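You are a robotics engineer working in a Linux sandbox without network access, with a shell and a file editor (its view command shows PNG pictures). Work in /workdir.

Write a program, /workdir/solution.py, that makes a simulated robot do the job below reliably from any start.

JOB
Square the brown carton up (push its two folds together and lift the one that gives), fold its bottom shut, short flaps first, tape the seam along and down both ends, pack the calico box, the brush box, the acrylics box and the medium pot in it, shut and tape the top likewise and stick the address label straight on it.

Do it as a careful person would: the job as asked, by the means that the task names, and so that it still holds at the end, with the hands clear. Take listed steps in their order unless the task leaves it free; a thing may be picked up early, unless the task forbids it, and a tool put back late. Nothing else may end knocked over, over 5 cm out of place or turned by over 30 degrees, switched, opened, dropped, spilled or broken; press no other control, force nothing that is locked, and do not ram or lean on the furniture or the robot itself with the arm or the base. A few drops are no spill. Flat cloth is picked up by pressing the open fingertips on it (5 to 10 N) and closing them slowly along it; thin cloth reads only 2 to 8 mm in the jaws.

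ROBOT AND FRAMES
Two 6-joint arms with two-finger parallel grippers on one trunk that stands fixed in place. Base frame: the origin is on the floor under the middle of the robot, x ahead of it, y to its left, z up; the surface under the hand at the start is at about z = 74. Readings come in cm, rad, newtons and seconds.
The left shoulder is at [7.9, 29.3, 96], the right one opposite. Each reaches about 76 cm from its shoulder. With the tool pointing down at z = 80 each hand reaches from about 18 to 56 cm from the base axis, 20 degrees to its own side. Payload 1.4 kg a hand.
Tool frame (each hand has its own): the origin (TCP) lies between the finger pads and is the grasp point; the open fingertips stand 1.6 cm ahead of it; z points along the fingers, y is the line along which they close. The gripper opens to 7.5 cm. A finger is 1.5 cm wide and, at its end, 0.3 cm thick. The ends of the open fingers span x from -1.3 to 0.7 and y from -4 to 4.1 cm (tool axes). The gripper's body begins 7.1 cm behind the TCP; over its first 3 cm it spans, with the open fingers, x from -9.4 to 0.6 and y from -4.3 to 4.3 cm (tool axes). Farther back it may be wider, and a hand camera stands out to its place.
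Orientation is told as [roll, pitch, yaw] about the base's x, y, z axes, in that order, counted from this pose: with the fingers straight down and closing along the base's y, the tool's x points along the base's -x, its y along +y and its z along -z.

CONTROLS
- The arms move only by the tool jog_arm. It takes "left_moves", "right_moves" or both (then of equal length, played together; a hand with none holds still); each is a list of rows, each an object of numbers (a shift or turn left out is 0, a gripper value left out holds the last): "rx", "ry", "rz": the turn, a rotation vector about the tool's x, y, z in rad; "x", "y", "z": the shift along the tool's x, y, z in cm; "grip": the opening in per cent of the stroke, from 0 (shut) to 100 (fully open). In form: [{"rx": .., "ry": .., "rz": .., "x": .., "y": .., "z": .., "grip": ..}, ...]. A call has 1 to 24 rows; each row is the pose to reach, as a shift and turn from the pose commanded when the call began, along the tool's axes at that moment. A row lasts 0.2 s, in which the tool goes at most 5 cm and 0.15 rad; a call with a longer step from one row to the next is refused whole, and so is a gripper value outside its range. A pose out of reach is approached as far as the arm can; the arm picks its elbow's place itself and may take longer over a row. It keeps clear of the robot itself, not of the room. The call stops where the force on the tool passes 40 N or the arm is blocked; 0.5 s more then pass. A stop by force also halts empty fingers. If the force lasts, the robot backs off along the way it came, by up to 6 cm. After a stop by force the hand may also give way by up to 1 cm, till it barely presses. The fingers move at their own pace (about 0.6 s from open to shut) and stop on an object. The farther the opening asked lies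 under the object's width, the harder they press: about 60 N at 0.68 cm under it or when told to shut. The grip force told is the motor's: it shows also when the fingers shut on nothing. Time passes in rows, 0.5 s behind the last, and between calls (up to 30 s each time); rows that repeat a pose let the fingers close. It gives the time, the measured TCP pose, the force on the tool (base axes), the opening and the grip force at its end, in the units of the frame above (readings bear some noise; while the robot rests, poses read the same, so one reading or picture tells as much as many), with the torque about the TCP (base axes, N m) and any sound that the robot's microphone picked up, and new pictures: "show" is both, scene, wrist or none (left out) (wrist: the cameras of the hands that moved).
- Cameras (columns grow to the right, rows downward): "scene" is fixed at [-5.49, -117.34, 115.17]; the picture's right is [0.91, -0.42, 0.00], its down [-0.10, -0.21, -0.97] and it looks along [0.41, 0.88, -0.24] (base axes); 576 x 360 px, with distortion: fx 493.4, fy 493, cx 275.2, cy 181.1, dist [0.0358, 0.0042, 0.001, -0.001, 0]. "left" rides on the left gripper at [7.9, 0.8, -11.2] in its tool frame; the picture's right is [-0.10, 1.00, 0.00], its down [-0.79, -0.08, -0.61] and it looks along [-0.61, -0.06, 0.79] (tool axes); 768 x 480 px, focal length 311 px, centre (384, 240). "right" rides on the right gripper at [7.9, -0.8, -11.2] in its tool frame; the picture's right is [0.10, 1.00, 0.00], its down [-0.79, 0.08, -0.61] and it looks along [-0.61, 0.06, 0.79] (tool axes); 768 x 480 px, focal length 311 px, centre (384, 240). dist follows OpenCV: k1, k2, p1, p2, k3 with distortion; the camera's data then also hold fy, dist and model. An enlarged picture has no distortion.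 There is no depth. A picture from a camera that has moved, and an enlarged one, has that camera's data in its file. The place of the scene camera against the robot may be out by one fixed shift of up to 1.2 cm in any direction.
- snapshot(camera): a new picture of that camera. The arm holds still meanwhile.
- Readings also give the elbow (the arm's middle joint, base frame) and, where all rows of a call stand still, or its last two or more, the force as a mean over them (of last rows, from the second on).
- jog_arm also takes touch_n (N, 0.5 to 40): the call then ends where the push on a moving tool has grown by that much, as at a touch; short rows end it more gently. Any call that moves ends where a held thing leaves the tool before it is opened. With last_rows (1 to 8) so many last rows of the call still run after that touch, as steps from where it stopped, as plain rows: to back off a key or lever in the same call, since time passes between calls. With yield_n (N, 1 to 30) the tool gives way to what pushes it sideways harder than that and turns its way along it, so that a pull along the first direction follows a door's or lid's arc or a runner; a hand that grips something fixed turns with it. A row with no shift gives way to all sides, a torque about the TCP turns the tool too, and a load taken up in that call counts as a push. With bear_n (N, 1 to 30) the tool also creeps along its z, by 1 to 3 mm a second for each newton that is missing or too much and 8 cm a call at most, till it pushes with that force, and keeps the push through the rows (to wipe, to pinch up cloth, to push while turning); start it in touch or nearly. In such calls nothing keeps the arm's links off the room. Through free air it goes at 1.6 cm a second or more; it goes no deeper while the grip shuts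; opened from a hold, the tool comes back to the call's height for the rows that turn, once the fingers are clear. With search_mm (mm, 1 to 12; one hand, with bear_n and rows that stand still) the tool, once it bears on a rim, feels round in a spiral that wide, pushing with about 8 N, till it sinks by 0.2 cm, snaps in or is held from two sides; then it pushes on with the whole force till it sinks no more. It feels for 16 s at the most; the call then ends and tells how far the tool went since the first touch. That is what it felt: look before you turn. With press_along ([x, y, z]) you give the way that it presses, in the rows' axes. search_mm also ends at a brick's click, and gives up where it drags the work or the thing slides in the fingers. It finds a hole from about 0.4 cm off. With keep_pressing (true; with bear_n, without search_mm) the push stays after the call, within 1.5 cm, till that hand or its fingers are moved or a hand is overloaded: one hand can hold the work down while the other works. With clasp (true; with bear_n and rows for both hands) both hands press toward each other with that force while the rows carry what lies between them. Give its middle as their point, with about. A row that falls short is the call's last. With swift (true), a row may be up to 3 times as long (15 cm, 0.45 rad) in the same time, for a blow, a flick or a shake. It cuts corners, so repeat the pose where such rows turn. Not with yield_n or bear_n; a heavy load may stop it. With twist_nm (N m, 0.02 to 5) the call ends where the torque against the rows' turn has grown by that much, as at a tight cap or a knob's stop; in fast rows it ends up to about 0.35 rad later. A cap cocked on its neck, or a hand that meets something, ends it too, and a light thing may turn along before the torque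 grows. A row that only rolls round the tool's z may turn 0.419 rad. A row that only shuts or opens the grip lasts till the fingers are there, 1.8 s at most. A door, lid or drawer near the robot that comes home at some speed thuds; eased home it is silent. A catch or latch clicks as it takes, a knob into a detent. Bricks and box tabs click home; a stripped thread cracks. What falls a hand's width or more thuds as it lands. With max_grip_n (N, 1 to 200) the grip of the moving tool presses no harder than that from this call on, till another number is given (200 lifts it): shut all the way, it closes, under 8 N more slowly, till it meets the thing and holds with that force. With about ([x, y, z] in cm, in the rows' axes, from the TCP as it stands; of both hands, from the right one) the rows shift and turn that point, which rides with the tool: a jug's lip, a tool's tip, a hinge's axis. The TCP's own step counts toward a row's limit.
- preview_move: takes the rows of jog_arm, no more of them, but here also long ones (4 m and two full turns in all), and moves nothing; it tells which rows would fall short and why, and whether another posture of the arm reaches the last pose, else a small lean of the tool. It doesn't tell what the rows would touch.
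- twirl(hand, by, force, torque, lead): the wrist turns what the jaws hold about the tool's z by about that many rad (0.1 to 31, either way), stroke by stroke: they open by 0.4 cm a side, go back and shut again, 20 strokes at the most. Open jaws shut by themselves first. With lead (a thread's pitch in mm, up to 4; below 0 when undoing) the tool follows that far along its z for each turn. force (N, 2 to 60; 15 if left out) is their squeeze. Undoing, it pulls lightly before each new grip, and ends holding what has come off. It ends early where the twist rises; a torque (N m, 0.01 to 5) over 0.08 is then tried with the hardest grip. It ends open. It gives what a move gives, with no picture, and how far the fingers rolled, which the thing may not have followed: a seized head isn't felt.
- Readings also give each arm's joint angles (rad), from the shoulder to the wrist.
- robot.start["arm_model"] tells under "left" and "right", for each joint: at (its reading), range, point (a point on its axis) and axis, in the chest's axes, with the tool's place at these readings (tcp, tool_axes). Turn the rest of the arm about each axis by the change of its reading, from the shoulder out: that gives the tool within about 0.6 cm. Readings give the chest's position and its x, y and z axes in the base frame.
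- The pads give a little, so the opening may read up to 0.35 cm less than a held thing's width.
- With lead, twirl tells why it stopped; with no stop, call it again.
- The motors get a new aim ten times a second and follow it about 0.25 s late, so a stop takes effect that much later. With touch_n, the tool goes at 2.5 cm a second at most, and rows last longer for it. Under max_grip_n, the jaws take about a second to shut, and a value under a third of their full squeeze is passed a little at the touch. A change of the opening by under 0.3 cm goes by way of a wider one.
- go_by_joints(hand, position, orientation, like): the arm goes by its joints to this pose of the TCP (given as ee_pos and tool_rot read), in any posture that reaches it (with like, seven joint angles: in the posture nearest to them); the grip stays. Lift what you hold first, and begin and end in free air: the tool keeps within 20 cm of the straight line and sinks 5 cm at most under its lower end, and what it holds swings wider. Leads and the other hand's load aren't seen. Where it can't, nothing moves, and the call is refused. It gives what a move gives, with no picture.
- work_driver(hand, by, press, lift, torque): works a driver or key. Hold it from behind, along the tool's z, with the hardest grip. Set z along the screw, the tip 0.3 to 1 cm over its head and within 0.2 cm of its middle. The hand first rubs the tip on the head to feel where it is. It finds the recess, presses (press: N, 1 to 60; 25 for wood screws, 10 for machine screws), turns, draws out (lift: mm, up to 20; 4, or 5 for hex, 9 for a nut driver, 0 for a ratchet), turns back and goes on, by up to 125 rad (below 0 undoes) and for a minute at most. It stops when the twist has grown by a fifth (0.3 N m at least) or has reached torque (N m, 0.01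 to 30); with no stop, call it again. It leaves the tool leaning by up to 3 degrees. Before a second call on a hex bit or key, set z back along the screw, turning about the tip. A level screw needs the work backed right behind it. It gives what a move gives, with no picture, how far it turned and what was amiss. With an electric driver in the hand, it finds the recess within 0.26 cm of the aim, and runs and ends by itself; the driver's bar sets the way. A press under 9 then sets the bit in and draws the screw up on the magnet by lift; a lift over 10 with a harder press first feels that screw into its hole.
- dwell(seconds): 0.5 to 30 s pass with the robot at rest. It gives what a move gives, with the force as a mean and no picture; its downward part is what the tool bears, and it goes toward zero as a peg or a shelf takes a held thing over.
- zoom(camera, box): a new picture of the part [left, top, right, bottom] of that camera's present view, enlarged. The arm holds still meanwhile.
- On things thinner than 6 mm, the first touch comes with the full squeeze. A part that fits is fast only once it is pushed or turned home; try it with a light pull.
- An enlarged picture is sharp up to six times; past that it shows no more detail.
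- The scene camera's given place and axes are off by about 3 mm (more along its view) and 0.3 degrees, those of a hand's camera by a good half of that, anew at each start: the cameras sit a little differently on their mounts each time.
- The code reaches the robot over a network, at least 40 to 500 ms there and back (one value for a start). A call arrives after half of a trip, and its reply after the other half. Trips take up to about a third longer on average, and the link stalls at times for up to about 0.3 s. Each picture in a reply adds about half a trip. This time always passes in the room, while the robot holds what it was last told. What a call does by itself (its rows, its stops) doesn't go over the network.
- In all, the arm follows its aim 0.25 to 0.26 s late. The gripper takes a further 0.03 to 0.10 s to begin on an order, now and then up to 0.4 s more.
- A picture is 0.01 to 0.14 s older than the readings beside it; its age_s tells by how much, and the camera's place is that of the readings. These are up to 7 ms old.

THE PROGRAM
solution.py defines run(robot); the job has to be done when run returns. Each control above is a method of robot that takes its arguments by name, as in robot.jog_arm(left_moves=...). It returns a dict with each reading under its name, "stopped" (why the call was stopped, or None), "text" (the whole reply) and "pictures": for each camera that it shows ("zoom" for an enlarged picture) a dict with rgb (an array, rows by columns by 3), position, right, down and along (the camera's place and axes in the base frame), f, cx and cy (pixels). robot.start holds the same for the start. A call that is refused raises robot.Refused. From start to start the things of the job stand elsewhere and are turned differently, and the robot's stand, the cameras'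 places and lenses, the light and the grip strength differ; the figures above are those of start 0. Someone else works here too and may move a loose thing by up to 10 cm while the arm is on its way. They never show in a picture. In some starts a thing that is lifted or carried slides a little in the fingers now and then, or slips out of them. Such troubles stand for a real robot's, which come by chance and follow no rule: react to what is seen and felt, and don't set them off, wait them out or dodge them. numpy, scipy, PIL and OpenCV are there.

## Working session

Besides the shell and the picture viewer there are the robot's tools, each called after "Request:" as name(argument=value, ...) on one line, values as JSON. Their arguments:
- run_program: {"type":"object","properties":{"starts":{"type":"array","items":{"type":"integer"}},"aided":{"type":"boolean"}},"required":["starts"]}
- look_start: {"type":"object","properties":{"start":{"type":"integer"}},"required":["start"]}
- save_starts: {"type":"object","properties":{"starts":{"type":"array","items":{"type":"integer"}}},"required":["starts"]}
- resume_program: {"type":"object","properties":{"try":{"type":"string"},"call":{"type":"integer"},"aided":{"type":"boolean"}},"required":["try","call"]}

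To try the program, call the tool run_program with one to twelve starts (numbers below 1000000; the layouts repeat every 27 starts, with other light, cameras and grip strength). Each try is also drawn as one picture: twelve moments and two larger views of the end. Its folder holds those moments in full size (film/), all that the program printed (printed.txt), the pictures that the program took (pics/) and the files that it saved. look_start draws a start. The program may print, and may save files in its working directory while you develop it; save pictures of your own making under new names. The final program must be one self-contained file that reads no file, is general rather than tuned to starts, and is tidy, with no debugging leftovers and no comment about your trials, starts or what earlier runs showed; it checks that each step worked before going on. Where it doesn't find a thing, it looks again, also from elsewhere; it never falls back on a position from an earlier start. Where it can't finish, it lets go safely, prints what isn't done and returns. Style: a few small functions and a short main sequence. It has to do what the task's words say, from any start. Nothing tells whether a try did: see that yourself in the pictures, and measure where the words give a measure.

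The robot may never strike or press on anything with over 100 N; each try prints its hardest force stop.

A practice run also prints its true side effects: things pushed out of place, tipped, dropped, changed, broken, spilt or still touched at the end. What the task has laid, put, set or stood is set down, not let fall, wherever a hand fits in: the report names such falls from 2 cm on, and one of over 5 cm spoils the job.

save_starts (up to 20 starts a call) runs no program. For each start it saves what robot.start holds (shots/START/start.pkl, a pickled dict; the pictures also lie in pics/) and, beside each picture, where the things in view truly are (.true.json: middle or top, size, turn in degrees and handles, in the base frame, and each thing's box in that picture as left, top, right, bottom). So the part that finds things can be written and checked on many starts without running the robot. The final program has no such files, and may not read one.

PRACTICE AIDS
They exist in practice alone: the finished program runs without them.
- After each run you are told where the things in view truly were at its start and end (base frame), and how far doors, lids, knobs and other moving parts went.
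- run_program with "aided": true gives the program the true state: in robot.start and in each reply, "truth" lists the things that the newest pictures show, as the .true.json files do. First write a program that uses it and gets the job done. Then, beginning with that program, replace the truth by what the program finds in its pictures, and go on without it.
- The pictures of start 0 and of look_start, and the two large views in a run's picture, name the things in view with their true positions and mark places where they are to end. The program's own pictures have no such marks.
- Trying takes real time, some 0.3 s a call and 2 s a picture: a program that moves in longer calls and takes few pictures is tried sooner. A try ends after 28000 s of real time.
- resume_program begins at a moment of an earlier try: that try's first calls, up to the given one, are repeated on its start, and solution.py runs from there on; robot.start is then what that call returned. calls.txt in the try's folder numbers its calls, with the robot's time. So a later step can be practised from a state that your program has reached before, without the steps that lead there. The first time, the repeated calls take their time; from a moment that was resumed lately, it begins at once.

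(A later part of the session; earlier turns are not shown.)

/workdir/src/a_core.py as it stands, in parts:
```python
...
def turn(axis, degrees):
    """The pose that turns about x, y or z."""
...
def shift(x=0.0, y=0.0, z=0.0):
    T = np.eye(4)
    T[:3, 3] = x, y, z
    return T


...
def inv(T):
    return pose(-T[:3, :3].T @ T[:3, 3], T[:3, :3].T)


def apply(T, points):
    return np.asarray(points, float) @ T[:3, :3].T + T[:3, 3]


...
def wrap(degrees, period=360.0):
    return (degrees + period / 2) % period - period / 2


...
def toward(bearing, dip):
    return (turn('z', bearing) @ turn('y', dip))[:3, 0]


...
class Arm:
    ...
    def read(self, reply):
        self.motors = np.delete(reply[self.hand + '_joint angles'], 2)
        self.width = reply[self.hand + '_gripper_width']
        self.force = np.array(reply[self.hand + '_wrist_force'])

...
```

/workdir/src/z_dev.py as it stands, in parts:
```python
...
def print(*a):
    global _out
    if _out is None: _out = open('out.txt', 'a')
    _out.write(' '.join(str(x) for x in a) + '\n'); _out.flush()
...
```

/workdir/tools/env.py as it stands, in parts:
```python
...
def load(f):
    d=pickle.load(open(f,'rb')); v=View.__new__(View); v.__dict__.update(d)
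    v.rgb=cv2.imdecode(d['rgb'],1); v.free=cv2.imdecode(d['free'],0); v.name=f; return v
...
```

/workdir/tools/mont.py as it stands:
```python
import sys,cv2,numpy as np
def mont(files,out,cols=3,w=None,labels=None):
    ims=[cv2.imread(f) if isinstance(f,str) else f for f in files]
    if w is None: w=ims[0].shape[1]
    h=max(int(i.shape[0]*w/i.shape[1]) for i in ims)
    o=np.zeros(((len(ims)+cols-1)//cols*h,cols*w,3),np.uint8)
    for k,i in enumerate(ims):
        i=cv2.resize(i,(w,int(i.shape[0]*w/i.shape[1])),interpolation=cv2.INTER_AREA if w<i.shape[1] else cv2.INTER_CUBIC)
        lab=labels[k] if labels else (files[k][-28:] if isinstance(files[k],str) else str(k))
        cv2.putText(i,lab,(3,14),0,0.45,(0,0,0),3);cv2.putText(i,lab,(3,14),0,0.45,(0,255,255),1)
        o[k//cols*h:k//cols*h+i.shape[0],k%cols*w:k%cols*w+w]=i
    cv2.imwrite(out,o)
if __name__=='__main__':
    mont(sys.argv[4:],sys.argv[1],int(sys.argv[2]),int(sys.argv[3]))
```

```bash
cd /workdir && cat src/e_things.py src/d_see.py src/c_survey.py; cat mk dryall
```

```text
# ---------------------------------------------------------------- the things of the job

class Thing:
    """A rigid thing on the table: the prisms that show its colours, and its x, y and bearing."""
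    weight, grip_force, lost = 1.0, 30, False

    def __init__(self, name, colours, solids, symmetry=180, values=(45, -15, 0)):
        self.name, self.colours, self.solids, self.symmetry = name, colours, solids, symmetry
        self.size = np.r_[np.ptp(solids[0], axis=0)[:2], solids[0][:, 2].max()]
        self.values = np.array(values, float)

    @property
    def pose(self):
        return on_table(*self.values[:3])

    def shape(self, values):
        return [apply(on_table(*values), solid) for solid in self.solids]

    def bulk(self):
        return self.solids

    def foot(self):
        return np.concatenate([lattice(*np.linspace(s.min(0), s.max(0), 7).T[:2], [0]) for s in self.bulk()])

    def distance(self, points):
        local = apply(inv(self.pose), points)
        return min(np.maximum(s.min(0) - 9 * UP - local, local - s.max(0)).max(-1).min() for s in self.bulk())

    def grasp(self, bearing=0, along=0, lean=0, side=0):
        """The tool's pose in the thing's frame."""
        tips = turn('z', bearing) @ shift(along, 0, max(self.size[2] - 2.7, 0.6))
        return tips @ turn('x', side) @ turn('y', lean) @ DOWN @ shift(*-TIP)

    def styles(self):
        """The ways to grasp it, each with how awkward it is."""
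        slack = min(self.size[0] / 2 - 2.2, 5)
        options = itertools.product(range(0, 360, max(self.symmetry, 20)), {slack * k / 2 for k in range(-2, 3)},
                                    range(-30, 31, 10), (0, -12, 12))
        return {style: np.abs(style) @ [0, 0.4, 0.07, 0.2] for style in options}

    def find(self, views, reach):
        """Search so far round its last place; tells whether it is there."""
        levels = {z for solid in self.solids for z in solid[:, 2]}
        slices = [(z, [solid[solid[:, 2] == z] for solid in self.solids if z in solid[:, 2]]) for z in levels]
        bearings = self.values[2] + wrap(np.arange(0, self.symmetry, 6), self.symmetry)
        guesses = self.values, np.array(spot(views, self.colours, slices, self.values, reach, bearings))
        return self.accept([fit(views[-4:], self.colours, self.shape, guess, np.array([1, 1, 6]), 0.6)
                            for guess in guesses])

    def accept(self, fits):
        values, support = max(fits, key=lambda found: found[1])
        if support > 0.6:
            self.values = values
        return support > 0.6


class Gun(Thing):
    ROLLER = np.array([14.15, -5.05, 2.75])
    weight, grip_force = 4.0, 200

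    def __init__(self):
        super().__init__('tape gun', ['red'], [block((-15.35, -3.4), (-2.8, -0.6), (1.1, 4.7)),
                                              drum(3.7, 1.0, 3.6, (5.2, 5.4))], 360, (55, -45, 0))

    def bulk(self):
        return [self.solids[0], drum(3.7, 1.0, 5.3, (0, 5.8)), block((6, 15.4), (-6.3, -1), (0, 5.4))]

    def grasp(self, bearing=0, along=0, lean=0, side=0):
        return shift(along - 5.5, -1.7, 2.6) @ turn('y', -lean) @ turn('z', bearing) @ DOWN

    def styles(self):
        return {(0, along, lean): abs(lean - 30) / 15 - along for along in (-0.5, -2, -4) for lean in range(20, 51, 5)}

    @staticmethod
    def swivelled(place, by):
        """Its place after a turn about its heavy end."""
        return np.r_[apply(on_table(*place) @ shift(4) @ turn('z', by), [-4, 0, 0])[:2], place[2] + by]


class Label(Thing):
    def __init__(self):
        super().__init__('address label', ['white'], [block((-4.5, 4.5), (-3, 3), (7.42, 7.52))])

    def bulk(self):
        return self.solids + [block((-2.1, 9.7), (-6, 6), (0, 7.5))]


FAR, LEFT, NEAR, RIGHT = range(4)
FLAT, BOTTOM_UP, ON_ITS_SIDE, UPRIGHT = range(4)


class Carton(Thing):
    """The carton: x, y and bearing of its middle, then its form: the angles of its walls and four flaps, its stance.

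    Its x runs along its length, away from the left arm. The four flaps are those that face up or face the robot."""

    def __init__(self):
        self.name, self.colours = 'carton', ['card', 'tape']
        self.values = np.r_[45.0, -20.0, -90.0, 2.0, np.zeros(4), FLAT]

    @property
    def flaps(self):
        return self.values[4:8]

    @property
    def stance(self):
        return round(self.values[8])

    @property
    def mouth(self):
        """The frame between the long flaps' upper hinges."""
        return self.body(self.values) @ shift(z=4.8)

    def body(self, values):
        """The frame in the middle of the walls, with its z toward the four flaps."""
        stance = round(values[8])
        height = {BOTTOM_UP: 12.4, UPRIGHT: 5.15}.get(stance, 0.35 + 7.5 * np.sin(np.radians(values[3])))
        return on_table(*values[:3]) @ shift(z=height) @ turn('x', 0 if stance % 2 else 90)

    def axle(self, offset):
        """A level frame along its length, so far off the middle of its walls."""
        return pose(self.body(self.values)[:3, 3], self.pose[:3, :3]) @ shift(*offset)

    def turned(self):
        """Its form after a quarter turn."""
        walls = 180 - self.values[3] if self.stance == BOTTOM_UP else self.values[3]
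        return walls, *self.flaps * (self.stance == FLAT), self.stance + 1

    def forms(self):
        """The forms that it may have after a mishap."""
        if self.stance == FLAT:
            return [(walls, 0, 0, 0, 0, FLAT) for walls in (2, 25, 50, 75, 105)]
        flaps = (0, 0, 0, 0), (62, 0, 0, 0), (62, 0, 50, 0), (85, 0, 85, 30), (87, 45, 87, 45), (90, 90, 90, 90)
        return [(self.values[3], *angles, self.stance) for angles in flaps if self.stance % 2]

    def shape(self, values):
        across, solids, others = 7.5 * toward(values[3], 0), [], 90 * (round(values[8]) > BOTTOM_UP)
        for side, middle in enumerate(([11, 0, 0], across, [-11, 0, 0], -across)):
            half, rim, bearing = (11, 4.8, 90 * side) if side % 2 else (7.5, 4.45, values[3] + 90 * side - 90)
            wall = self.body(values) @ shift(*middle) @ turn('z', bearing)
            solids.append(apply(wall, block((0, 0.35), (-half, half), (-rim, rim))))
            for end, angle in ((0, values[4 + side]), (180, others)):
                hinge = wall @ turn('x', end) @ shift(z=rim) @ turn('y', -angle)
                solids.append(apply(hinge, block((0, 0.35), (0.3 - half, half - 0.3), (0, 7.5))))
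        return solids

    def bulk(self):
        length, width = np.abs(7.5 * toward(self.values[3], 0)[:2]) + (11.35, 0.35)
        if self.stance % 2 == 0:
            return [block((-length, length), (-12.3, 12.3), (0, 2 * width))]
        top = self.mouth[2, 3] - TABLE + max(7.5 * np.cos(np.radians(self.flaps)).max(), 0.35)
        return [block((-length, length), (-width, width), (0, top))]

    def find(self, views, reach, forms=()):
        """Search round its last place, in its last form and in others."""
        doubt = (3, 8) if self.stance % 2 else (8, 0.1)
        spread = np.r_[1.5, 1.5, 6, np.repeat(doubt, (1, 4)), 0.1]
        bearings, fits = self.values[2] + np.arange(-3, 3.1, 0.4) * min(reach, 15), []
        for form in (self.values[3:], *forms):
            parts = np.array(self.shape(np.r_[0, 0, 0, form])) - TABLE * UP
            place = spot(views if form[0] < 12 else views[-1:], self.colours, [(parts[..., 2].mean(), parts)],
                         self.values, reach, bearings)
            for blur in (1.8, 0.9):
                fits.append(fit(views[-4:], self.colours, self.shape, np.r_[place, form], spread, blur))
                place = fits[-1][0][:3]
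        return self.accept(fits)


def goods():
    return [Thing('calico box', ['cream', 'white'], [block((-8.5, 8.5), (-2, 2), (3.5, 3.6))]),
            Thing('brush box', ['red'], [block((-8.25, 8.25), (-1.5, 1.5), (0, 2))]),
            Thing('acrylics box', ['blue'], [block((-5, 5), (-2.6, 2.6), (0, 3.4))]),
            Thing('medium pot', ['green'], [drum(0, 0, 2.2, (0, 3.8))], 6)]


# ---------------------------------------------------------------- finding shapes in pictures

TINTS = {'table': (-0.19, 0.18, 0.8), 'card': (0.15, -0.27, 0.7), 'tape': (0.36, -0.55, 0.6),
         'cream': (-0.04, -0.07, 1.15), 'red': (0.75, -0.1, 0.55), 'blue': (-0.52, 0.48, 0.4),
         'green': (-0.55, -0.3, 0.4), 'white': (-0.1, 0.12, 1.35), 'black': (-0.07, 0.09, 0.15),
         'grey': (0.01, -0.01, 0.15)}   # log red and blue over green, and log brightness, against the gripper


def tint(rgb):
    return np.log(rgb + 4.0) @ np.array([[1, 0, 1 / 3], [-1, -1, 1 / 3], [0, 1, 1 / 3]])


def likeness(view, rgb, names):
    """How likely it is that pixels of a view have one of the named colours."""
    weights = np.array([1, 1, 0.25]) / 0.07
    known = np.array(list(TINTS.values())) * weights
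    odds = (tint(rgb) - tint(view.grey)) * weights @ known.T - (known ** 2).sum(1) / 2
    odds = np.exp(odds - odds.max(-1, keepdims=True))
    return odds @ np.isin(list(TINTS), names) / odds.sum(-1)


def chart(views, names, frame, size, scale):
    """For each cell of a plane: in how many views it has a named colour, and in how many it is seen."""
    votes, seen = np.zeros((2, int(size[1] * scale), int(size[0] * scale)), np.float32)
    for view in views:
        flat, valid = view.flatten(frame, size, scale)
        votes[valid > 0] += likeness(view, flat[valid > 0], names)
        seen += valid > 0
    return votes, seen


def tape_contrast(view, K, x, z=0.0):
    """How much the colour by the seam differs from that of the card beside it, at a place of the carton's mouth."""
    pixels = view.project(apply(K, lattice([x], (-1, 1, -4.2, 4.2), [z + 0.35])))
    colours = tint(np.array([cv2.getRectSubPix(view.rgb, (3, 3), pixel).mean((0, 1)) for pixel in pixels]))
    return np.linalg.norm([0.5, 0.5, -0.5, -0.5] @ colours * [1, 1, 0.3])


def prism(outline, low, high):
    return np.array([[x, y, z] for z in (low, high) for x, y in outline], float)


def block(xs, ys, zs):
    return prism([(xs[0], ys[0]), (xs[1], ys[0]), (xs[1], ys[1]), (xs[0], ys[1])], *zs)


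def drum(x, y, radius, zs):
    return prism([(x, y) + radius * toward(a, 0)[:2] for a in range(0, 360, 20)], *zs)


def spot(views, names, slices, middle, reach, bearings):
    """The x, y and bearing at which slices (level, parts that the last view casts on it) best match a colour."""
    scale, last = 2, views[-1]
    shadows = [[[last.cast(apply(on_table(*middle[:2], bearing), part), TABLE + z) - middle[:2] for part in parts]
                for z, parts in slices] for bearing in bearings]
    half = int(max(np.abs(part).max() for shadow in shadows for parts in shadow for part in parts)) + 3
    corner, size = np.subtract(middle[:2], reach + half), [2 * (reach + half)] * 2
    charts = [chart(views, names, shift(*corner, TABLE + z), size, scale) for z, _ in slices]
    charts = [(votes - 0.4 * seen) / (seen + 0.5) for votes, seen in charts]
    found = []
    for bearing, shadow in zip(bearings, shadows):
        score = 0
        for evidence, parts in zip(charts, shadow):
            inside = np.zeros([2 * half * scale + 1] * 2, np.float32)
            for part in parts:
                paint(inside, (part + half) * scale, 1)
            rim = cv2.dilate(inside, cv2.getStructuringElement(cv2.MORPH_ELLIPSE, (7, 7))) - inside
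            score = score + cv2.matchTemplate(evidence, inside / inside.sum() - rim / rim.sum(), cv2.TM_CCORR)
        _, best, _, cell = cv2.minMaxLoc(score)
        found.append((best, *corner + half + np.array(cell) / scale, bearing))
    return max(found)[1:]


def first_hit(solids, eye, rays):
    """How far along each ray it meets the first of some prisms."""
    nearest = np.full(len(rays), np.inf)
    for solid in solids:
        low, high = np.split(solid, 2)
        up = high[:1] - low[:1]
        normals = unit(np.r_[np.cross(np.roll(low, -1, 0) - low, up), up, -up])
        slopes = rays @ normals.T + 1e-12
        meets = (((np.r_[low, high[:1], low[:1]] - eye) * normals).sum(1) - 0.02) / slopes
        enter, leave = np.where(slopes < 0, meets, 0).max(1), np.where(slopes > 0, meets, np.inf).min(1)
        nearest = np.where(enter < leave, np.minimum(nearest, enter), nearest)
    return nearest


def edge_marks(solids, spacing):
    """Marks along the edges of prisms, as weights of their corners, and the like for the edges' directions."""
    corners, marks, along, first = np.concatenate(solids), [], [], 0
    pick = np.eye(len(corners))
    for n in (len(solid) // 2 for solid in solids):
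        for i in range(n):
            for a, b in first + np.array([(i, (i + 1) % n), (n + i, n + (i + 1) % n), (i, n + i)][:2 + (n == 4)]):
                count = round(np.linalg.norm(corners[a] - corners[b]) / spacing)
                marks += [pick[a] + (pick[b] - pick[a]) * (k + 0.5) / count for k in range(count)]
                along += [pick[b] - pick[a]] * count
        first += 2 * n
    return np.array(marks), np.array(along)


def edges_near(view, names, solids, points, along, span):
    """Which edge marks a view sees, their normals, which lie on the outline, and edge strength across them."""
    eye, pixels = view.T[:3, 3], view.project(points)
    normals = unit(view.project(points + 0.01 * along) - pixels + 1e-9)[:, ::-1] * [1, -1]
    ahead, behind = (np.isfinite(first_hit(solids, eye, view.rays(pixels + s * normals))) for s in (1.5, -1.5))
    normals[ahead] *= -1
    grid = (pixels[:, None] + normals[:, None] * np.arange(-span - 3, span + 4)[:, None]).astype(np.float32)
    rgb = cv2.remap(view.rgb, grid, None, cv2.INTER_LINEAR).astype(float)
    free = cv2.remap(view.free, grid, None, cv2.INTER_NEAREST) > 0
    seen = (first_hit(solids, eye, points - eye) > 1) & free[:, span] & free[:, span + 6]
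    like, outline = likeness(view, rgb, names), ahead != behind
    step = np.linalg.norm(rgb[:, 4:-2] - rgb[:, 2:-4], axis=2) * free[:, 6:] * free[:, :-6]
    peak = cv2.dilate(step, np.ones((1, 5)))
    sides = like[:, :-6] * np.where(outline[:, None], 1 - 0.8 * like[:, 6:], 0.5 * like[:, 6:])
    return seen, normals, outline, sides * (step / (peak + 1e-6)) ** 4 * np.tanh((peak / 20) ** 2)


def fit(views, names, shape, guess, spread, blur=1.0):
    """The parameters at which a shape's edges lie on those in the views, and the share of its outline that does."""
    values = np.array(guess, float)
    marks, along = edge_marks(shape(values), 0.5 if len(shape(values)) < 3 else 1.0)
    for width in np.geomspace(blur, 0.2, 9):
        solids = shape(values)
        corners = np.concatenate(solids)
        points = marks @ corners
        nudged = np.array([marks @ np.concatenate(shape(values + 0.01 * e)) for e in np.diag(spread)])
        normal, pull, support = np.eye(len(values)), (guess - values) / spread, []
        for view in views:
            scale = view.K[0, 0] / np.maximum(apply(inv(view.T), points)[:, 2:], 8)
            span = int(min(2.2 * width * np.median(scale), 40)) + 3
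            seen, normals, outline, strength = edges_near(view, names, solids, points, along @ corners, span)
            offsets = np.arange(-span, span + 1) / scale
            odds = strength * np.exp(-offsets ** 2 / (2 * (width ** 2 + scale ** -2))) * seen[:, None]
            trust = odds.sum(1) / (odds.sum(1) + 0.4)
            miss = (odds * offsets).sum(1) / (odds.sum(1) + 1e-9)
            J = ((view.project(nudged) - view.project(points)) * normals).sum(2).T / scale / 0.01
            normal += J.T * trust @ J / (1.5 * width) ** 2
            pull += J.T * trust @ miss / (1.5 * width) ** 2
            support += list(trust[seen & outline] > 0.4)
        values += 1.3 * np.linalg.solve(normal, pull) * spread
    return values, sum(support) / (len(support) + 8)


SURVEY = {'left': [[0.21, -0.39, 2.58, 0.19, 1.08, 0.49], [-0.14, -0.49, 2.1, 1.19, 0.86, 0.14],
                   [0.91, -0.3, 1.88, 1.25, 2.25, 0.07], [1.14, -0.61, 2.64, 0.71, 2.29, -0.9],
                   [0.48, 0.34, 1.12, 1.43, 1.8, -1.06]],
          'right': [[0.4, 0.45, 1.16, 1.39, 1.44, 0.19], [0.94, -0.56, 2.48, 0.68, 2.34, 0.11],
                    [-0.09, -1.0, 2.5, 1.01, 1.18, -1.67], [-0.35, -0.1, 2.27, 1.23, 0.59, -1.22],
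                    [-0.27, 0.26, 1.86, 1.34, 1.0, -0.25]]}
OVERVIEW = {'left': [[40, 22, TABLE], [45, 4, TABLE]], 'right': [[50, -24, TABLE], [60, -52, TABLE]]}


def survey(rig):
    """Look at the table from several postures and calibrate the arms on these pictures."""
    views = [View(rig.robot.start['pictures'][hand], rig.arms[hand]) for hand in HANDS]
    postures = [SURVEY[hand] + [rig.arms[hand].vantage(point, 42) for point in OVERVIEW[hand]] for hand in HANDS]
    for left, right in zip(*postures):
        rig.swing(left, right, hold=4)
        views += [rig.look(hand) for hand in HANDS]
    calibrate(views)
    return views
#!/bin/bash
# usage: ./mk exp/file.py [checkpoint.pkl]
cd /workdir
{ echo "import os; os.environ['OPENBLAS_NUM_THREADS']='1'"; cat $(ls src/[a-y]_*.py) src/z_dev.py exp/common.py $1; if [ -n "$2" ]; then echo "RESUME='/workdir/$2'"; else echo "RESUME=None"; fi; } > solution.py
python3 -m py_compile solution.py; date +%T
[ -n "$2" ] && [ -z "$3" ] && python3 tools/dry.py
true
#!/bin/bash
# ./dryall starts... : dry runs, two at a time, worst value per kind of message
cd /workdir; mkdir -p tmp/d; rm -f tmp/d/*
printf '%s\n' "$@" | xargs -P2 -I{} sh -c 'python3 tools/dry.py {} > tmp/d/{}.txt 2>&1'
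python3 - <<'P'
import glob,re,collections
D=collections.defaultdict(dict)
for f in sorted(glob.glob('/workdir/tmp/d/*.txt'),key=lambda f:int(f.split('/')[-1][:-4])):
    s=f.split('/')[-1][:-4]
    for l in open(f):
        l=l.strip()
        if l.startswith(('##','style','end ')): continue
        m=re.match(r'lean (\w+):\d+ (\w+) ([\d.]+)cm (\d+)deg',l)
        if m: k=f'lean {m[1]} {m[2]}'; D[k][s]=min(D[k].get(s,(0,'')),(-int(m[4]),'' if m[3]=='0.0' else m[3]+'cm')); continue
        m=re.match(r'([\w>]+) \d+ (.*)',l)
        if not m or l.startswith('at'): print(s,l); continue
        for p in m[2].split('; '):
            w=p.split()
            if w[0]=='limit': k,v=f'{m[1]} limit {w[1]} {w[2]}',(-float(w[3]),'')
            else: k,v=f"{m[1].replace('>travel>swing','>T').replace('persevere>','')} {w[0]}",(float(w[1]),w[2])
            D[k][s]=min(D[k].get(s,(9,'')),v)
for k,d in D.items():
    o=sorted(d.items(),key=lambda t:t[1]); print(k,f'n={len(d)}:',', '.join(f'{s}: {v[0]} {v[1]}' for s,v in o[:3]))
P
```

```bash
cd /workdir && grep -n "checkpoint\|Mishap" runs/109_start43/out.txt; python3 tools/t_roll.py runs/109_start43 | cut -c1-700
```

```text
1:== checkpoint cal at call 21, 32 s, real 58
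2:== checkpoint room at call 21, 32 s, real 58
6:Mishap: stopped in row 9 (left hand): the force on the tool passed its limit at 40 N (the readings are from after the stop); the commanded pose is now the measured one.
14:== checkpoint square at call 61, 181 s, real 190
21:== checkpoint stand1 at call 90, 254 s, real 237
47:== checkpoint fold1 at call 140, 388 s, real 345
57:Mishap: the tape does not cover the seam and both ends.
114:== checkpoint bottom at call 284, 730 s, real 664
121:== checkpoint over at call 305, 790 s, real 721
157:== checkpoint pack at call 414, 1010 s, real 916
159:== checkpoint stand3 at call 416, 1014 s, real 919
185:== checkpoint fold3 at call 463, 1142 s, real 1028
227:Mishap: the tape does not cover the seam and both ends.
276:Mishap: the tape does not cover the seam and both ends.
326:Mishap: the tape does not cover the seam and both ends.
109_start43 
  12:5.0/13 
  12:1.4/4 13:0.8/4r 9:1.6/4r 6:1.1/4r -2:0.8/4/2rrr -3:0.8/4/4 -2:1.0/4/3 -8:-0.2/2/4rr -9:0.1/1/4r -13:0.1/10/4r -13:0.1/8/1 -12:1.1/9/0r -13:1.4/9/1 
  13:-0.2/-0r 12:-1.5/-1srr 12:-1.3/-1 8:-0.7/-0r 5:-0.9/-0rr 5:-0.8/-0r 6:-0.7/-0 5:-0.7/-0 -3:-1.0/-1/1rrr -3:-0.3/0/2 -3:-0.4/0/2 -2:-0.4/0/3 -8:-1.7/-1/1 -8:-1.0/-1/1r -10:-1.1/-2/1r -9:-4.1/5/-4 
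  12:-0.6/-0r 12:-1.6/-1r 12:-0.7/-0r 8:-0.9/0r 5:-0.9/0r 5:-0.8/0 -3:-1.1/-1/1rrr -2:-0.7/-1/2 -3:-0.5/-0/-0 -2:-0.5/0/2 -8:-1.5/-1/1 -8:-0.7/-1/1r -10:-1.1/-2/1r -8:-4.3/5/-5s 
  13:-0.2/1r 13:-0.9/-0r 8:-1.3/-1r 6:-1.3/-1 -2:-0.7/-1/1rrr -7:-0.7/-1/1r -9:-0.6/-2/1r -9:-0.7/-2/1 -9:-0.7/-1/-0r -12:-1.0/8/-0r -12:-0.0/11/-1 -12:0.8/13/-1 -12:1.6/15/-0 -11:2.5/16/2 -12:5.7/17/9 -13:4.1/13/5
```

```bash
cd /workdir && sed -n 47,66p runs/109_start43/out.txt | cut -c1-170; echo ...; sed -n 185,227p runs/109_start43/out.txt | cut -c1-170
```

```text
== checkpoint fold1 at call 140, 388 s, real 345
[142] find tape g  s0.87 57.5,-49.7,38.0   
[144] find tape g  s0.87 57.3,-50.1,36.1  err .1,-.4,-.9 
[151] find tape g FAILED s0.29 57.3,-50.1,36.1  err -3.8,.2,1.1 
[155] 14.5,-5.0,8.0 r d1.0,.0,.4 F-0,1,-1 | C-.3,-.2 y-0 
[156] 12.6,-5.0,5.0 r d3.3,.3,.4 F-2,-1,1 | C-.3,-.2 y-0 
[157] 12.7,-5.0,5.0,-5.0,0.0 r d2.4,.3,.4 F-6,-0,1 | C-.3,-.2 y-0 
[161] 24.0,4.0,10.0 r d.6,-1.1,.0 F1,2,-2 | C-.6,.0 y0 W90 F 87 51 ? 52
[170] find carton  s0.89 46.2,-14.2,-39.8,89.3 95,79,101,70 err .3,.1,.3,-.7 90 F 87 51 87 52
tape 20,25,23,26,41,40,48,38,30,27,22,22,1,1,0,1,2,2
Mishap: the tape does not cover the seam and both ends.
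   at [176] close_carton
[184] find carton  s0.86 46.0,-14.4,-40.0,89.6 87,52,89,50 err .1,-.1,.1,-.4 90 F 87 51 87 52
[186] find tape g  s0.88 61.7,-50.4,33.2  err .1,-.3,1.2 
[189] find tape g  s0.73 62.3,-49.1,32.6  err .7,1.0,.6 
[202] find tape g  s0.87 57.2,-50.2,36.5  err .3,-.1,.5 
[206] pinch 0.3 l d.1,.0,-.1 F1,0,-0 | C.5,-.2 y0 W90 F 87 53 87 50
[209] first l d.1,0,-.1 F0,0,-5 r d-.5,1.1,.0 F1,-1,-9 | C.5,-.1 y0 W90 F 90 54 90 90
[210] 77 l d.1,.0,.0 F0,-0,-2 r d-.5,1.0,.0 F1,-1,-9 | C.5,-.2 y0 W90 F 90 79 90 90
[212] open l d-.2,-.1,-.6 F0,0,0 | C.5,-.4 y-0 W91 F 90 41 90 90
...
== checkpoint fold3 at call 463, 1142 s, real 1028
[465] find tape g  s0.87 57.9,-49.7,36.9   
[467] find tape g  s0.81 57.8,-49.5,36.4   
[474] find tape g  s0.67 58.2,-49.9,39.0  err .3,-.5,1.0 
[478] 14.5,-5.0,8.0 r d-1.2,-.3,-1.0 F1,0,0 | C.4,0 y0 
[479] 12.6,-5.0,5.0 r d.3,0,-.4 F-0,-0,-0 | C.4,0 y0 
   [480] !! heard: rip
[480] 12.7,-5.0,5.0,-5.0,0.0 r d.4,.3,-.3 F-5,-1,1 | C.4,0 y0 
   [481] !! heard: snap, rip, rip
[481] 13.1,-0.8,5.0,-5.0,0.0 r d.0,-.4,-.8 F-4,0,-1 | C.4,0 y0 
[482] 13.1,-0.3,5.0,-5.0,0.0 r d.1,-.6,-.9 F-5,1,-2 | C.4,0 y0 
[483] 13.1,2.4,2.0 r d-.8,-.1,-.1 F0,1,-2 | C.4,0 y0 
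[484] 9.6,2.3,.0,.0,.0 r d-1.2,.0,-.2 F0,1,-3 | C.4,0 y0 
[485] 10.3,2.4,0.0,0.0,0.0 r d-.5,-.5,-.2 F0,1,-3 | C.4,0 y0 
[486] 9.7,1.0,.0 r d-1.1,.2,.3 F0,1,-3 | C.4,0 y0 
   [487] !! heard: rip
[487] 8.6,1.3,.0,-.3,-7.0 r d-.8,-.1,-.2 F-0,1,-9 | C.4,0 y0 W91 F 90 90 90 90
   [488] !! heard: rip, rip
[488] 5.7,1.1,10.0,-0.5,-7.0 r d-.6,-.2,-.1 F0,2,-9 | C.4,0 y0 
   [489] !! heard: rip
[489] 6.1,1.1,10.0,-0.5,-7.0 r d-.9,-.1,.1 F0,1,-9 | C.4,0 y0 
[490] 6.4,1.1,10.0,-0.5,-7.0 r d-1.2,-.2,0 F0,2,-10 | C.4,0 y0 
[491] 6.7,1.1,10.0,-0.5,-7.0 r d-1.4,-.3,.0 F0,2,-10 | C.4,0 y0 
   [493] !! heard: rip, rip, rip
[493] -2.0,1.1,25.0,-0.8,-7.5 r d-1.1,-.4,-.1 F1,2,-9 | C.2,0 y-0 
[494] -1.4,1.1,25.0,-0.8,-7.5 r d-1.3,.2,-.1 F1,1,-9 | C.2,0 y-0 
[495] -0.9,1.1,25.0,-0.8,-7.5 r d-2.0,.5,-.2 F1,1,-9 | C.2,0 y-0 
[496] -0.4,1.1,25.0,-0.8,-7.5 r d-2.4,.8,0 F1,1,-9 | C.2,0 y-0 
[497] -7.5,1.1,38.0,-0.8,-7.5 r d-.6,-.4,.2 F-0,-0,-5 | C.2,0 y-0 
   [498] !! heard: rip
[498] -7.1,1.1,38.0,-0.8,-7.5 r d-.3,-.1,.3 F-0,-0,-5 | C.2,0 y-0 
   [499] !! heard: rip
[499] -9.6,1.3,42.0,-0.8,-7.5 r d-.4,-.2,-.1 F-2,-1,-4 | C.2,0 y-0 
[500] -13.5,1.2,47.0 r d-.5,-.3,-.1 F-1,-1,4 | C.2,0 y-0 
[502] brace l d-.9,-.2,-.2 F-1,-0,-10 | C.2,0 y-0 
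[503] -13.8,-1.4,47.0,0.0,0.0 r d-.2,-.4,.1 F-1,-0,3 | C.2,0 y-0 
[504] -12.3,-1.4,47.0 r d-1.2,.6,.7 F1,1,1 | C.2,0 y-0 
[505] -13.5,-1.4,47.0,6.0,0.0 r d3.8,-3.2,2.2 F3,3,-1 | C.2,0 y-0 
   [509] !! heard: snap
[509] 24.0,4.0,10.0 r d0,-.6,-.8 F0,1,-1 | C.4,0 y0 W91 F 90 90 ? 90
[519] find carton  s0.93 47.6,-15.5,-40.9,89.4 104,97,107,89 err -.1,.1,-.5,-1.3 91 F 90 90 90 90
tape 50,47,47,48,48,45,46,48,49,50,50,51,22,23,25,2,1,41
Mishap: the tape does not cover the seam and both ends.
```

```bash
cd /workdir && sed -n 228,380p runs/109_start43/out.txt | grep -E "^\[[0-9]+\] (-[0-9]|brace|find)|!!.*(stop|reach|lean)|Mishap" | cut -c1-130 | awk 'NR<80'; cat tools/t_roll.py
```

```text
[532] find carton  s0.96 47.6,-15.5,-39.9,89.0 103,96,111,91 err -.2,.2,.1,-1.0 91 F 90 90 90 90
[534] find tape g  s0.87 57.8,-48.8,39.7  err .2,-.4,.7 
[542] find carton  s0.95 47.5,-15.5,-41.0,89.5 97,91,98,88 err -.3,.2,-1.0,-.5 91 F 90 90 90 90
[544] find tape g  s0.88 57.7,-48.8,39.4   
[546] find tape g  s0.83 57.6,-48.7,39.1   
[553] find tape g  s0.62 58.1,-48.7,41.0  err .3,-.7,1.0 
[570] -2.0,1.2,25.0,-0.8,-7.5 r d-.8,-.3,.1 F1,1,-9 | C.2,.0 y0 
[571] -1.5,1.2,25.0,-0.8,-7.5 r d-1.2,.1,0 F1,2,-9 | C.2,.0 y0 
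[572] -1.1,1.2,25.0,-0.8,-7.5 r d-1.9,.3,-.1 F1,1,-9 | C.2,.0 y0 
[573] -0.5,1.2,25.0,-0.8,-7.5 r d-2.3,.4,-.1 F1,1,-9 | C.2,.0 y0 
[574] -7.5,1.1,38.0,-0.8,-7.5 r d-.6,-.3,.2 F-1,-1,-5 | C.2,.0 y0 
[575] -7.2,1.1,38.0,-0.8,-7.5 r d-.2,0,.2 F-1,-1,-5 | C.2,.0 y0 
[576] -9.6,1.3,42.0,-0.8,-7.5 r d-.2,-.3,0 F-1,-1,-4 | C.2,.0 y0 
[577] -13.5,1.3,47.0 r d-.5,-.5,-.2 F-1,-0,4 | C.2,.0 y0 
   [579] !! stopped in row 4 (left hand): blocked (hand on something outside)
[579] brace l d-1.1,-.7,-.1 F0,0,0 | C.4,.1 y1 
[580] brace l d-1.4,-.8,-.3 F-1,0,-10 | C.4,.1 y1 
[581] -13.8,-1.4,47.0,0.0,0.0 r d.2,.1,.2 F-1,-1,-1 | C.4,.1 y1 
[582] -12.3,-1.4,47.0 r d-1.3,1.5,.9 F2,2,-3 | C.4,.1 y1 
[583] -13.6,-1.4,47.0,6.0,0.0 r d4.6,-3.1,2.2 F3,1,-4 | C.4,.1 y1 
[596] find carton  s0.93 48.1,-15.5,-40.9,89.1 98,90,104,86 err .4,.1,-.4,-1.5 91 F 90 90 90 90
Mishap: the tape does not cover the seam and both ends.
[609] find carton  s0.93 47.7,-15.7,-39.8,89.1 99,95,108,93 err -.2,.0,.2,-.9 91 F 90 90 90 90
[611] find tape g  s0.88 58.4,-47.5,41.0  err .4,-.2,0 
[619] find carton  s0.88 47.7,-15.3,-41.4,88.4 90,94,95,73 err .0,.4,-.4,-1.6 91 F 90 90 90 90
[621] find tape g  s0.88 58.4,-47.6,41.1   
[623] find tape g  s0.86 58.2,-47.5,40.8   
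[629] find tape g  s0.69 58.5,-48.0,42.6  err .4,-.7,1.6 
[644] -2.0,1.1,25.0,-0.8,-7.5 r d-.4,-.2,.0 F0,1,-9 | C.2,-.3 y1 
[645] -7.5,1.1,38.0,-0.8,-7.5 r d.1,-.3,.1 F-1,-0,-6 | C.2,-.3 y1 
[646] -9.6,1.2,42.0,-0.8,-7.5 r d.6,-.2,0 F-0,1,-8 | C.2,-.3 y1 
[647] -10.0,1.2,42.0,-0.8,-7.5 r d.9,-.3,.0 F-1,-0,-7 | C.2,-.3 y1 
[648] -10.3,1.2,42.0,-0.8,-7.5 r d1.1,-.4,.0 F-2,-1,-6 | C.2,-.3 y1 
[649] -13.5,1.2,47.0 r d.2,0,-.3 F-2,-2,1 | C.2,-.3 y1 
   [651] !! stopped in row 4 (left hand): blocked (hand on something outside)
[651] brace l d-1.1,-.6,-.1 F0,0,0 | C.2,-.3 y0 
[652] brace l d-1.4,-.7,-.3 F-1,0,-10 | C.2,-.3 y0 
[653] -13.8,-1.4,47.0,0.0,0.0 r d.2,.1,.1 F-1,-1,0 | C.2,-.3 y0 
[654] -12.3,-1.4,47.0 r d-1.4,1.7,1.1 F1,-1,-1 | C.2,-.3 y0 
[655] -13.7,-1.4,47.0,6.0,0.0 r d1.0,.6,2.2 F3,-3,-2 | C.2,-.3 y0 
[656] -13.7,-2.7,47.0,6.0,0.0 r d1.0,1.5,3.6 F4,-1,-5 | C.2,-.3 y0 
[657] -13.7,-4.1,47.0,6.0,0.0 r d1.0,2.3,5.0 F6,1,-8 | C.2,-.3 y0 
[658] -13.7,-5.5,47.0,6.0,0.0 r d1.2,3.1,6.6 F6,1,-10 | C.2,-.3 y0 
[659] -12.6,-5.6,47.0,6.0,0.0 r d.2,4.0,6.9 F9,4,-12 | C.2,-.3 y0 
[660] -12.6,-9.7,47.0,6.0,0.0 r d0.4,6.5,10.8 F3,-4,-11 | C.2,-.3 y0 
[661] -12.6,-13.7,47.0,6.0,0.0 r d2.3,2.5,4.9 F1,-3,-3 | C3.3,-.3 y1 
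[674] find carton  s0.91 50.3,-17.5,-40.4,88.9 92,95,101,84 err .4,.3,-.3,-1.7 91 F 90 90 90 90
Mishap: the tape does not cover the seam and both ends.
exec(open('tools/env.py').read())
for d in sys.argv[1:]:
    L=pickle.load(open(d+'/log.pkl','rb')); txt=open(d+'/out.txt').read()
    calls={int(m[1]):m[2] for m in re.finditer(r'^\[(\d+)\] (-?[\d.]+,[-\d.,]+) r',txt,re.M)}
    heard={int(m[1]):m[2] for m in re.finditer(r'\[(\d+)\] !! heard: ([a-z, ]*)',txt)}
    o=[]
    for n,k,r in L:
        T={t['name']:t for t in r.get('truth',[])}
        if n not in calls or 'red tape gun' not in T or 'brown carton' not in T: continue
        a=[float(x) for x in calls[n].split(',')]
        if len(a)<5 or abs(a[3])+abs(a[4])<1: continue
        g,c=T['red tape gun'],T['brown carton']; up=c['centre'][2]<82; yaw=-42+wrap(c['yaw']+42,180)
        K=shift(*(np.array(c['centre'][:2])+7.68*(-1 if up else 1)*toward(yaw+90,0)[:2]),83.95+.35 if up else 91.55)@turn('z',yaw)
        h=np.subtract(g['handles'][0],g['centre'])
        def R_(p): return (turn('z',yaw+p[0])@turn('x',90+p[1])@turn('z',p[2]-90))[:3,:3]
        p=least_squares(lambda p:np.r_[(R_(p)@[-9.4,-1.7,0]-h)/.05,(np.degrees(np.arccos(R_(p)[2,2]))-g['tilt'])/.3,p[0]/10],[0,0,a[2]]).x
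        x=apply(inv(K),g['centre']+R_(p)@[14.15,-5.05,-.15])
        o.append(('\n  ' if a[:2]==[12.7,-5] else '')+f"{x[0]:.0f}:{x[1]:.1f}/{p[1]:.0f}"+(f"/{p[0]:.0f}" if a[2]>20 else '')+''.join(w[0] for w in heard.get(n,'').replace(' ','').split(',') if w))
    print(d[5:],' '.join(o))
```

```bash
cd /workdir && for s in 25 42 32 49; do echo "# $s"; awk '/checkpoint fold3/{f=1} f' runs/109_start$s/out.txt | grep -E "^\[[0-9]+\] (-1[0-9]|brace)" | cut -c1-80 | head -8; done; python3 - <<'P'
import pickle,numpy as np
np.set_printoptions(precision=2,suppress=True,linewidth=200)
for s,ns in ((43,(499,500,503,504,505,581,582)),):
    L=pickle.load(open(f'/workdir/runs/109_start{s}/log.pkl','rb'))
    for n,k,r in L:
        if n in ns: print(s,n,np.delete(r['right_joint angles'],2),np.delete(r['left_joint angles'],2),r['right_wrist_force'],r['left_wrist_force'])
P
```

```text
# 25
[450] -10.0,1.4,42.0,-0.8,-7.5 r d.9,-.2,0 F-3,-2,-5 | C0,.2 y0 
[451] -13.5,1.4,47.0 r d.2,-.6,-1.1 F-2,-2,2 | C0,.2 y0 
[453] brace l d-1.0,-1.2,-.1 F-0,1,3 | C0,.2 y0 
[454] brace l d-1.0,-1.3,-.4 F-2,1,-10 | C0,.2 y0 
[455] -13.8,-1.4,47.0,0.0,0.0 r d.3,-.1,-.1 F-1,-0,-1 | C0,.2 y0 
[456] -12.3,-1.4,47.0 r d-1.0,1.0,.5 F1,1,-2 | C0,.2 y0 
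[457] -13.3,-1.4,47.0,6.0,0.0 r d.1,.2,.5 F4,-2,-0 | C0,.2 y0 
[458] -13.3,-1.7,47.0,6.0,0.0 r d.1,.1,.3 F6,-0,-1 | C0,.2 y0 
# 42
[462] -10.1,1.4,42.0,-0.8,-7.5 r d1.0,-.6,-.1 F-2,-1,-6 | C-.1,-.1 y-0 
[463] -10.4,1.4,42.0,-0.8,-7.5 r d1.0,-.7,-.1 F-2,-0,-7 | C-.1,-.1 y-0 
[464] -13.5,1.4,47.0 r d.1,-.6,-1.0 F-1,-1,2 | C-.1,-.1 y-0 
[466] brace l d-1.1,-.4,-.6 F-1,-0,-10 | C-.1,-.1 y-0 
[467] -13.8,-1.4,47.0,0.0,0.0 r d.1,-.6,-.6 F0,1,-0 | C-.1,-.1 y-0 
[468] -13.9,-1.0,47.0,0.0,0.0 r d.2,-.6,-.3 F1,1,-1 | C-.1,-.1 y-0 
[469] -12.3,-1.4,47.0 r d-1.4,.6,-.3 F2,1,-1 | C-.1,-.1 y-0 
[470] -13.7,-1.4,47.0,6.0,0.0 r d.3,-.5,0 F5,0,-0 | C-.1,-.1 y-0 
# 32
[546] -10.1,1.4,42.0,-0.8,-7.5 r d1.0,-.4,-.1 F-3,-2,-6 | C-.1,.1 y0 
[547] -10.4,1.4,42.0,-0.8,-7.5 r d1.2,-.5,-.1 F-2,-1,-6 | C-.1,.1 y0 
[548] -13.5,1.3,47.0 r d.1,-.5,-1.0 F-2,-2,3 | C-.1,.1 y0 
[550] brace l d-.9,-.5,-.5 F-1,0,-10 | C-.1,.1 y0 
[551] -13.8,-1.4,47.0,0.0,0.0 r d.4,-.4,-.6 F-2,-2,2 | C-.1,.1 y0 
[552] -14.0,-1.0,47.0,0.0,0.0 r d.4,-.4,-.2 F-1,-1,1 | C-.1,.1 y0 
[553] -12.3,-1.4,47.0 r d-1.2,.7,-.4 F0,-1,0 | C-.1,.1 y0 
[554] -13.5,-1.4,47.0,6.0,0.0 r d.2,-.1,-.1 F4,-3,1 | C-.1,.1 y0 
# 49
[652] -10.1,1.7,42.0,-0.8,-7.5 r d1.0,-.2,0 F-3,-2,-5 | C.0,-.1 y1 
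[653] -13.5,1.6,47.0 r d.3,-.4,-.9 F-3,-3,4 | C.0,-.1 y1 
[655] brace l d-.6,-.8,-.1 F-1,1,2 | C.0,-.1 y1 
[656] brace l d-.8,-.8,-.2 F-1,0,2 | C.0,-.1 y1 
[657] brace l d-.8,-.9,-.2 F-1,1,-9 | C.0,-.1 y1 
[658] -13.8,-1.4,47.0,0.0,0.0 r d.0,-.1,-.2 F0,0,-1 | C.0,-.1 y1 
[659] -12.3,-1.4,47.0 r d-1.6,1.1,.0 F2,0,-1 | C.0,-.1 y1 
[660] -13.9,-1.4,47.0,6.0,0.0 r d1.3,-.9,-.1 F3,-2,1 | C1.3,-.1 y4 
43 499 [ 0.95 -0.32  2.46 -0.2   1.82 -0.63] [ 0.49  1.15  0.67  0.81  0.7  -1.02] [1.7, 0.5, 3.4] [1.5, -0.3, -1.3]
43 500 [ 1.23 -0.32  2.66 -0.54  2.13 -0.69] [ 0.49  1.15  0.67  0.81  0.7  -1.02] [0.4, 0.1, -2.7] [1.2, -0.9, 0.0]
43 503 [ 1.24 -0.23  2.72 -0.7   2.15 -0.7 ] [ 0.6   1.16  0.72  0.72  0.82 -0.84] [-0.2, -0.7, -2.5] [0.9, -0.8, 11.6]
43 504 [ 1.18 -0.26  2.73 -0.72  2.08 -0.7 ] [ 0.6   1.16  0.72  0.72  0.82 -0.84] [0.5, 2.3, -3.4] [-0.1, 0.8, 11.3]
43 505 [ 1.23 -0.27  2.74 -0.67  2.26 -0.8 ] [ 0.6   1.16  0.72  0.72  0.82 -0.84] [0.3, 1.0, -4.3] [-0.4, 0.9, 12.4]
43 581 [ 1.24 -0.13  2.7  -0.81  2.17 -0.74] [ 0.6   1.19  0.66  0.77  0.79 -0.87] [-0.3, 0.6, -2.8] [-1.6, 1.1, 11.7]
43 582 [ 1.19 -0.18  2.72 -0.83  2.1  -0.74] [ 0.6   1.19  0.66  0.77  0.79 -0.88] [-0.5, 2.7, -3.6] [-2.4, 1.8, 12.3]
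```

```bash
cd /workdir && cat > tools/t_near.py <<'P'
exec(open('tools/env.py').read())
for d in sys.argv[1:]:
    try: L=pickle.load(open(d+'/log.pkl','rb'))
    except Exception: continue
    txt=open(d+'/out.txt').read()
    calls={int(m[1]):(m[2],m[3]) for m in re.finditer(r'^\[(\d+)\] (-?[\d.]+,[-\d.,]+) r d(\S+)',txt,re.M)}
    heard={int(m[1]):m[2] for m in re.finditer(r'\[(\d+)\] !! heard: ([a-z, ]*)',txt)}
    o=[]
    for n,k,r in L:
        T={t['name']:t for t in r.get('truth',[])}
        if n not in calls or 'red tape gun' not in T or 'brown carton' not in T: continue
        a=[float(x) for x in calls[n][0].split(',')]; dd=[float(x) for x in calls[n][1].split(',')]
        if a[2]!=47: continue
        g,c=T['red tape gun'],T['brown carton']; up=c['centre'][2]<82; yaw=-42+wrap(c['yaw']+42,180)
        K=shift(*(np.array(c['centre'][:2])+7.68*(-1 if up else 1)*toward(yaw+90,0)[:2]),83.95+.35 if up else 91.55)@turn('z',yaw)
        h=np.subtract(g['handles'][0],g['centre'])
        def R_(p): return (turn('z',yaw+p[0])@turn('x',90+p[1])@turn('z',p[2]-90))[:3,:3]
        p=least_squares(lambda p:np.r_[(R_(p)@[-9.4,-1.7,0]-h)/.05,(np.degrees(np.arccos(R_(p)[2,2]))-g['tilt'])/.3,p[0]/10],[0,0,a[2]]).x
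        x=apply(inv(K),g['centre']+R_(p)@[14.15,-5.05,-.15])
        if a[0]==-13.5 and len(a)==3: o.append(f"\n  {'U' if up else 'B'} top{a[1]}"); continue
        o.append(('P' if len(a)>3 and a[3]>1 else 'T' if a[0]==-12.3 else '')+f"{x[1]:.1f},{x[2]:.1f}({a[1]+dd[2]:.1f})"+''.join(w[0] for w in heard.get(n,'').replace(' ','').split(',') if w))
    if o: print(d[5:],' '.join(o)[:420], [','.join(l.split(',')[-3:]) for l in re.findall(r'^tape (.*)',txt,re.M)])
P
python3 tools/t_near.py runs/109_start* runs/108_start*
```

```text
109_start10 
  B top1.3 -0.3,-0.9(-1.4) T0.2,-0.5(-1.1) P-1.1,-0.3(-0.6)r P0.1,-0.8(-1.1) P0.0,-4.8(-5.2)r ['60,61,56']
109_start24 
  B top1.6 -0.9,-1.8(-2.0) -0.9,-2.0(-2.1) -0.7,-1.4(-1.5) T0.4,-1.4(-1.6) P-1.0,-1.5(-1.4)r P-0.9,-5.7(-5.7)r ['54,49,46']
109_start25 
  B top1.2 -0.4,-1.4(-1.8) T0.5,-1.2(-1.5) P-1.0,-1.0(-1.2)r P-0.4,-5.8(-5.9)r 
  U top1.4 -0.5,-1.4(-1.5) T0.5,-1.0(-0.9) P-1.0,-1.1(-0.9)r P-0.8,-1.8(-1.4) P-1.0,-5.4(-5.4)rsr ['43,44,45', '30,27,28']
109_start32 
  B top1.4 -0.7,-1.7(-1.7) T0.1,-1.8(-1.7) P-1.2,-2.0(-1.7)r P-0.3,-5.6(-5.5)r 
  B top1.6 -1.0,-1.8(-1.9) T0.1,-1.4(-1.6) P-0.9,-1.5(-1.5)r P0.0,-6.0(-6.0)r 
  U top1.3 -0.7,-1.9(-2.0) -0.6,-1.0(-1.2) T0.5,-1.6(-1.8) P-1.1,-1.6(-1.5)r P-1.0,-5.7(-5.8)r ['45,37,44', '55,51,47', '34,33,34']
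109_start33 
  B top1.5 -1.0,-1.8(-2.1) -1.0,-1.6(-1.8) T0.2,-1.4(-1.4) P-1.4,-1.4(-1.2)r P-0.5,-5.8(-5.8)r ['72,72,72']
109_start42 
  B top1.7 -0.5,-2.0(-2.0) -0.6,-1.9(-1.9) -0.5,-1.5(-1.5) T0.6,-1.6(-1.5) P-0.9,-1.8(-1.5)r P0.2,-6.1(-5.8)r 
  U top1.4 -0.5,-1.8(-2.0)r -0.3,-1.2(-1.3) T0.7,-1.6(-1.7) P-0.8,-1.6(-1.4)r P-0.9,-5.9(-5.8)rsr ['77,73,69', '43,35,36']
109_start43 
  B top1.5 0.6,-0.8(-1.2) T1.3,-0.4(-0.6) P0.1,-0.7(-0.6)r P0.1,-1.3(-1.3) P1.1,-4.9(-5.1)r P1.4,-5.3(-5.3) 
  U top1.2 -0.8,-1.0(-1.3) T-0.1,-0.5(-0.7) P-4.1,1.1(0.8) 
  U top1.3 -0.2,-1.0(-1.2) T1.0,-0.3(-0.5) P-4.3,1.0(0.8)s 
  U top1.2 -0.1,-0.8(-1.3) T0.7,-0.3(-0.3) P-1.0,0.5(0.8)r P-0.0,0.5(0.9) P0.8,0.5(0.9) P1.6,0.5(1.1) P2.5,0.8(1.3) P5.7,0.7(1.1) P4.1,-8.7(-8.8) ['1,2,2', '67,61,60', '2,1,41', '1,1,17', '1,1,19']
109_start49 
  B top0.8 -0.7,-1.2(-1.8) T0.0,-1.2(-1.7) P-1.4,-0.7(-1.4)r P-0.9,-5.1(-6.0)r 
  B top1.6 -0.3,-2.3(-2.0)r -0.5,-1.5(-1.4) T0.3,-2.1(-1.7) P-1.0,-1.9(-1.8)r P-0.2,-6.0(-6.0)r 
  B top1.7 -0.2,-2.3(-2.1) -0.6,-2.0(-1.7) T0.5,-2.2(-1.8) P-1.0,-2.0(-1.7)r P-0.1,-6.3(-5.9)r 
  B top1.5 -0.4,-2.1(-1.9) -0.6,-1.9(-1.9) -0.2,-1.7(-1.6) T0.9,-2.0(-1.8) P-0.5,-1.8(-1.8)r P0.6,-6.3(-6.1)r P0.6,-6.3(-6.1) 
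  U top1.6 -0.4,-2. ['48,44,45', '59,53,51', '54,49,45', '49,42,47', '25,26,24']
108_start10 
  B top1.2 0.5,-1.4(-2.1) 0.3,-1.4(-2.1) 0.2,-1.1(-1.6) T1.1,-0.9(-1.7) P0.3,-1.6(-1.9)r P0.2,-1.5(-1.9) P1.1,-5.7(-6.1)r P1.1,-5.4(-5.7) ['57,54,49']
108_start16 
  B top1.6 -1.2,-1.8(-1.8) T-0.4,-1.4(-1.5) P-1.6,-1.9(-1.5)r P-1.3,-5.7(-5.4) 
  B top1.8 -0.7,-1.5(-1.5) T0.5,-1.2(-1.0) P-1.0,-1.5(-1.2)r P-1.1,-5.3(-5.1)r 
  B top1.9 -0.6,-1.2(-1.2) T0.7,-0.7(-0.6) P-0.9,-1.6(-1.2)sr P-0.7,-5.3(-5.1)r P-0.5,-5.4(-5.2) ['63,2,3', '58,56,49', '63,60,57']
108_start24 
  B top1.5 -0.5,-1.7(-1.9) -0.6,-1.7(-1.9) T0.6,-1.3(-1.5) P-0.7,-2.0(-2.1)r P-0.6,-1.7(-1.8) P-0.3,-5.7(-5.8)r 
  B top1.5 0.3,-2.0(-2.1) 0.3,-1.9(-2.1) 0.5,-1.0(-1.5) T1.4,-1.5(-1.8) P0.2,-2.0(-2.1)r P0.1,-1.7(-1.9) P0.2,-0.9(-1.3) P0.0,-6.0(-6.1)r P0.1,-5.6(-5.8) ['44,36,47', '54,55,50']
108_start25 
  B top1.4 -1.1,-2.1(-2.3) -1.3,-1.6(-1.9) T-0.1,-1.5(-1.7) P-0.9,-2.1(-2.1)r P-0.9,-1.9(-1.9)r P-1.0,-1.4(-1.3) P-0.8,-5.8(-6.0)r ['38,37,39']
```

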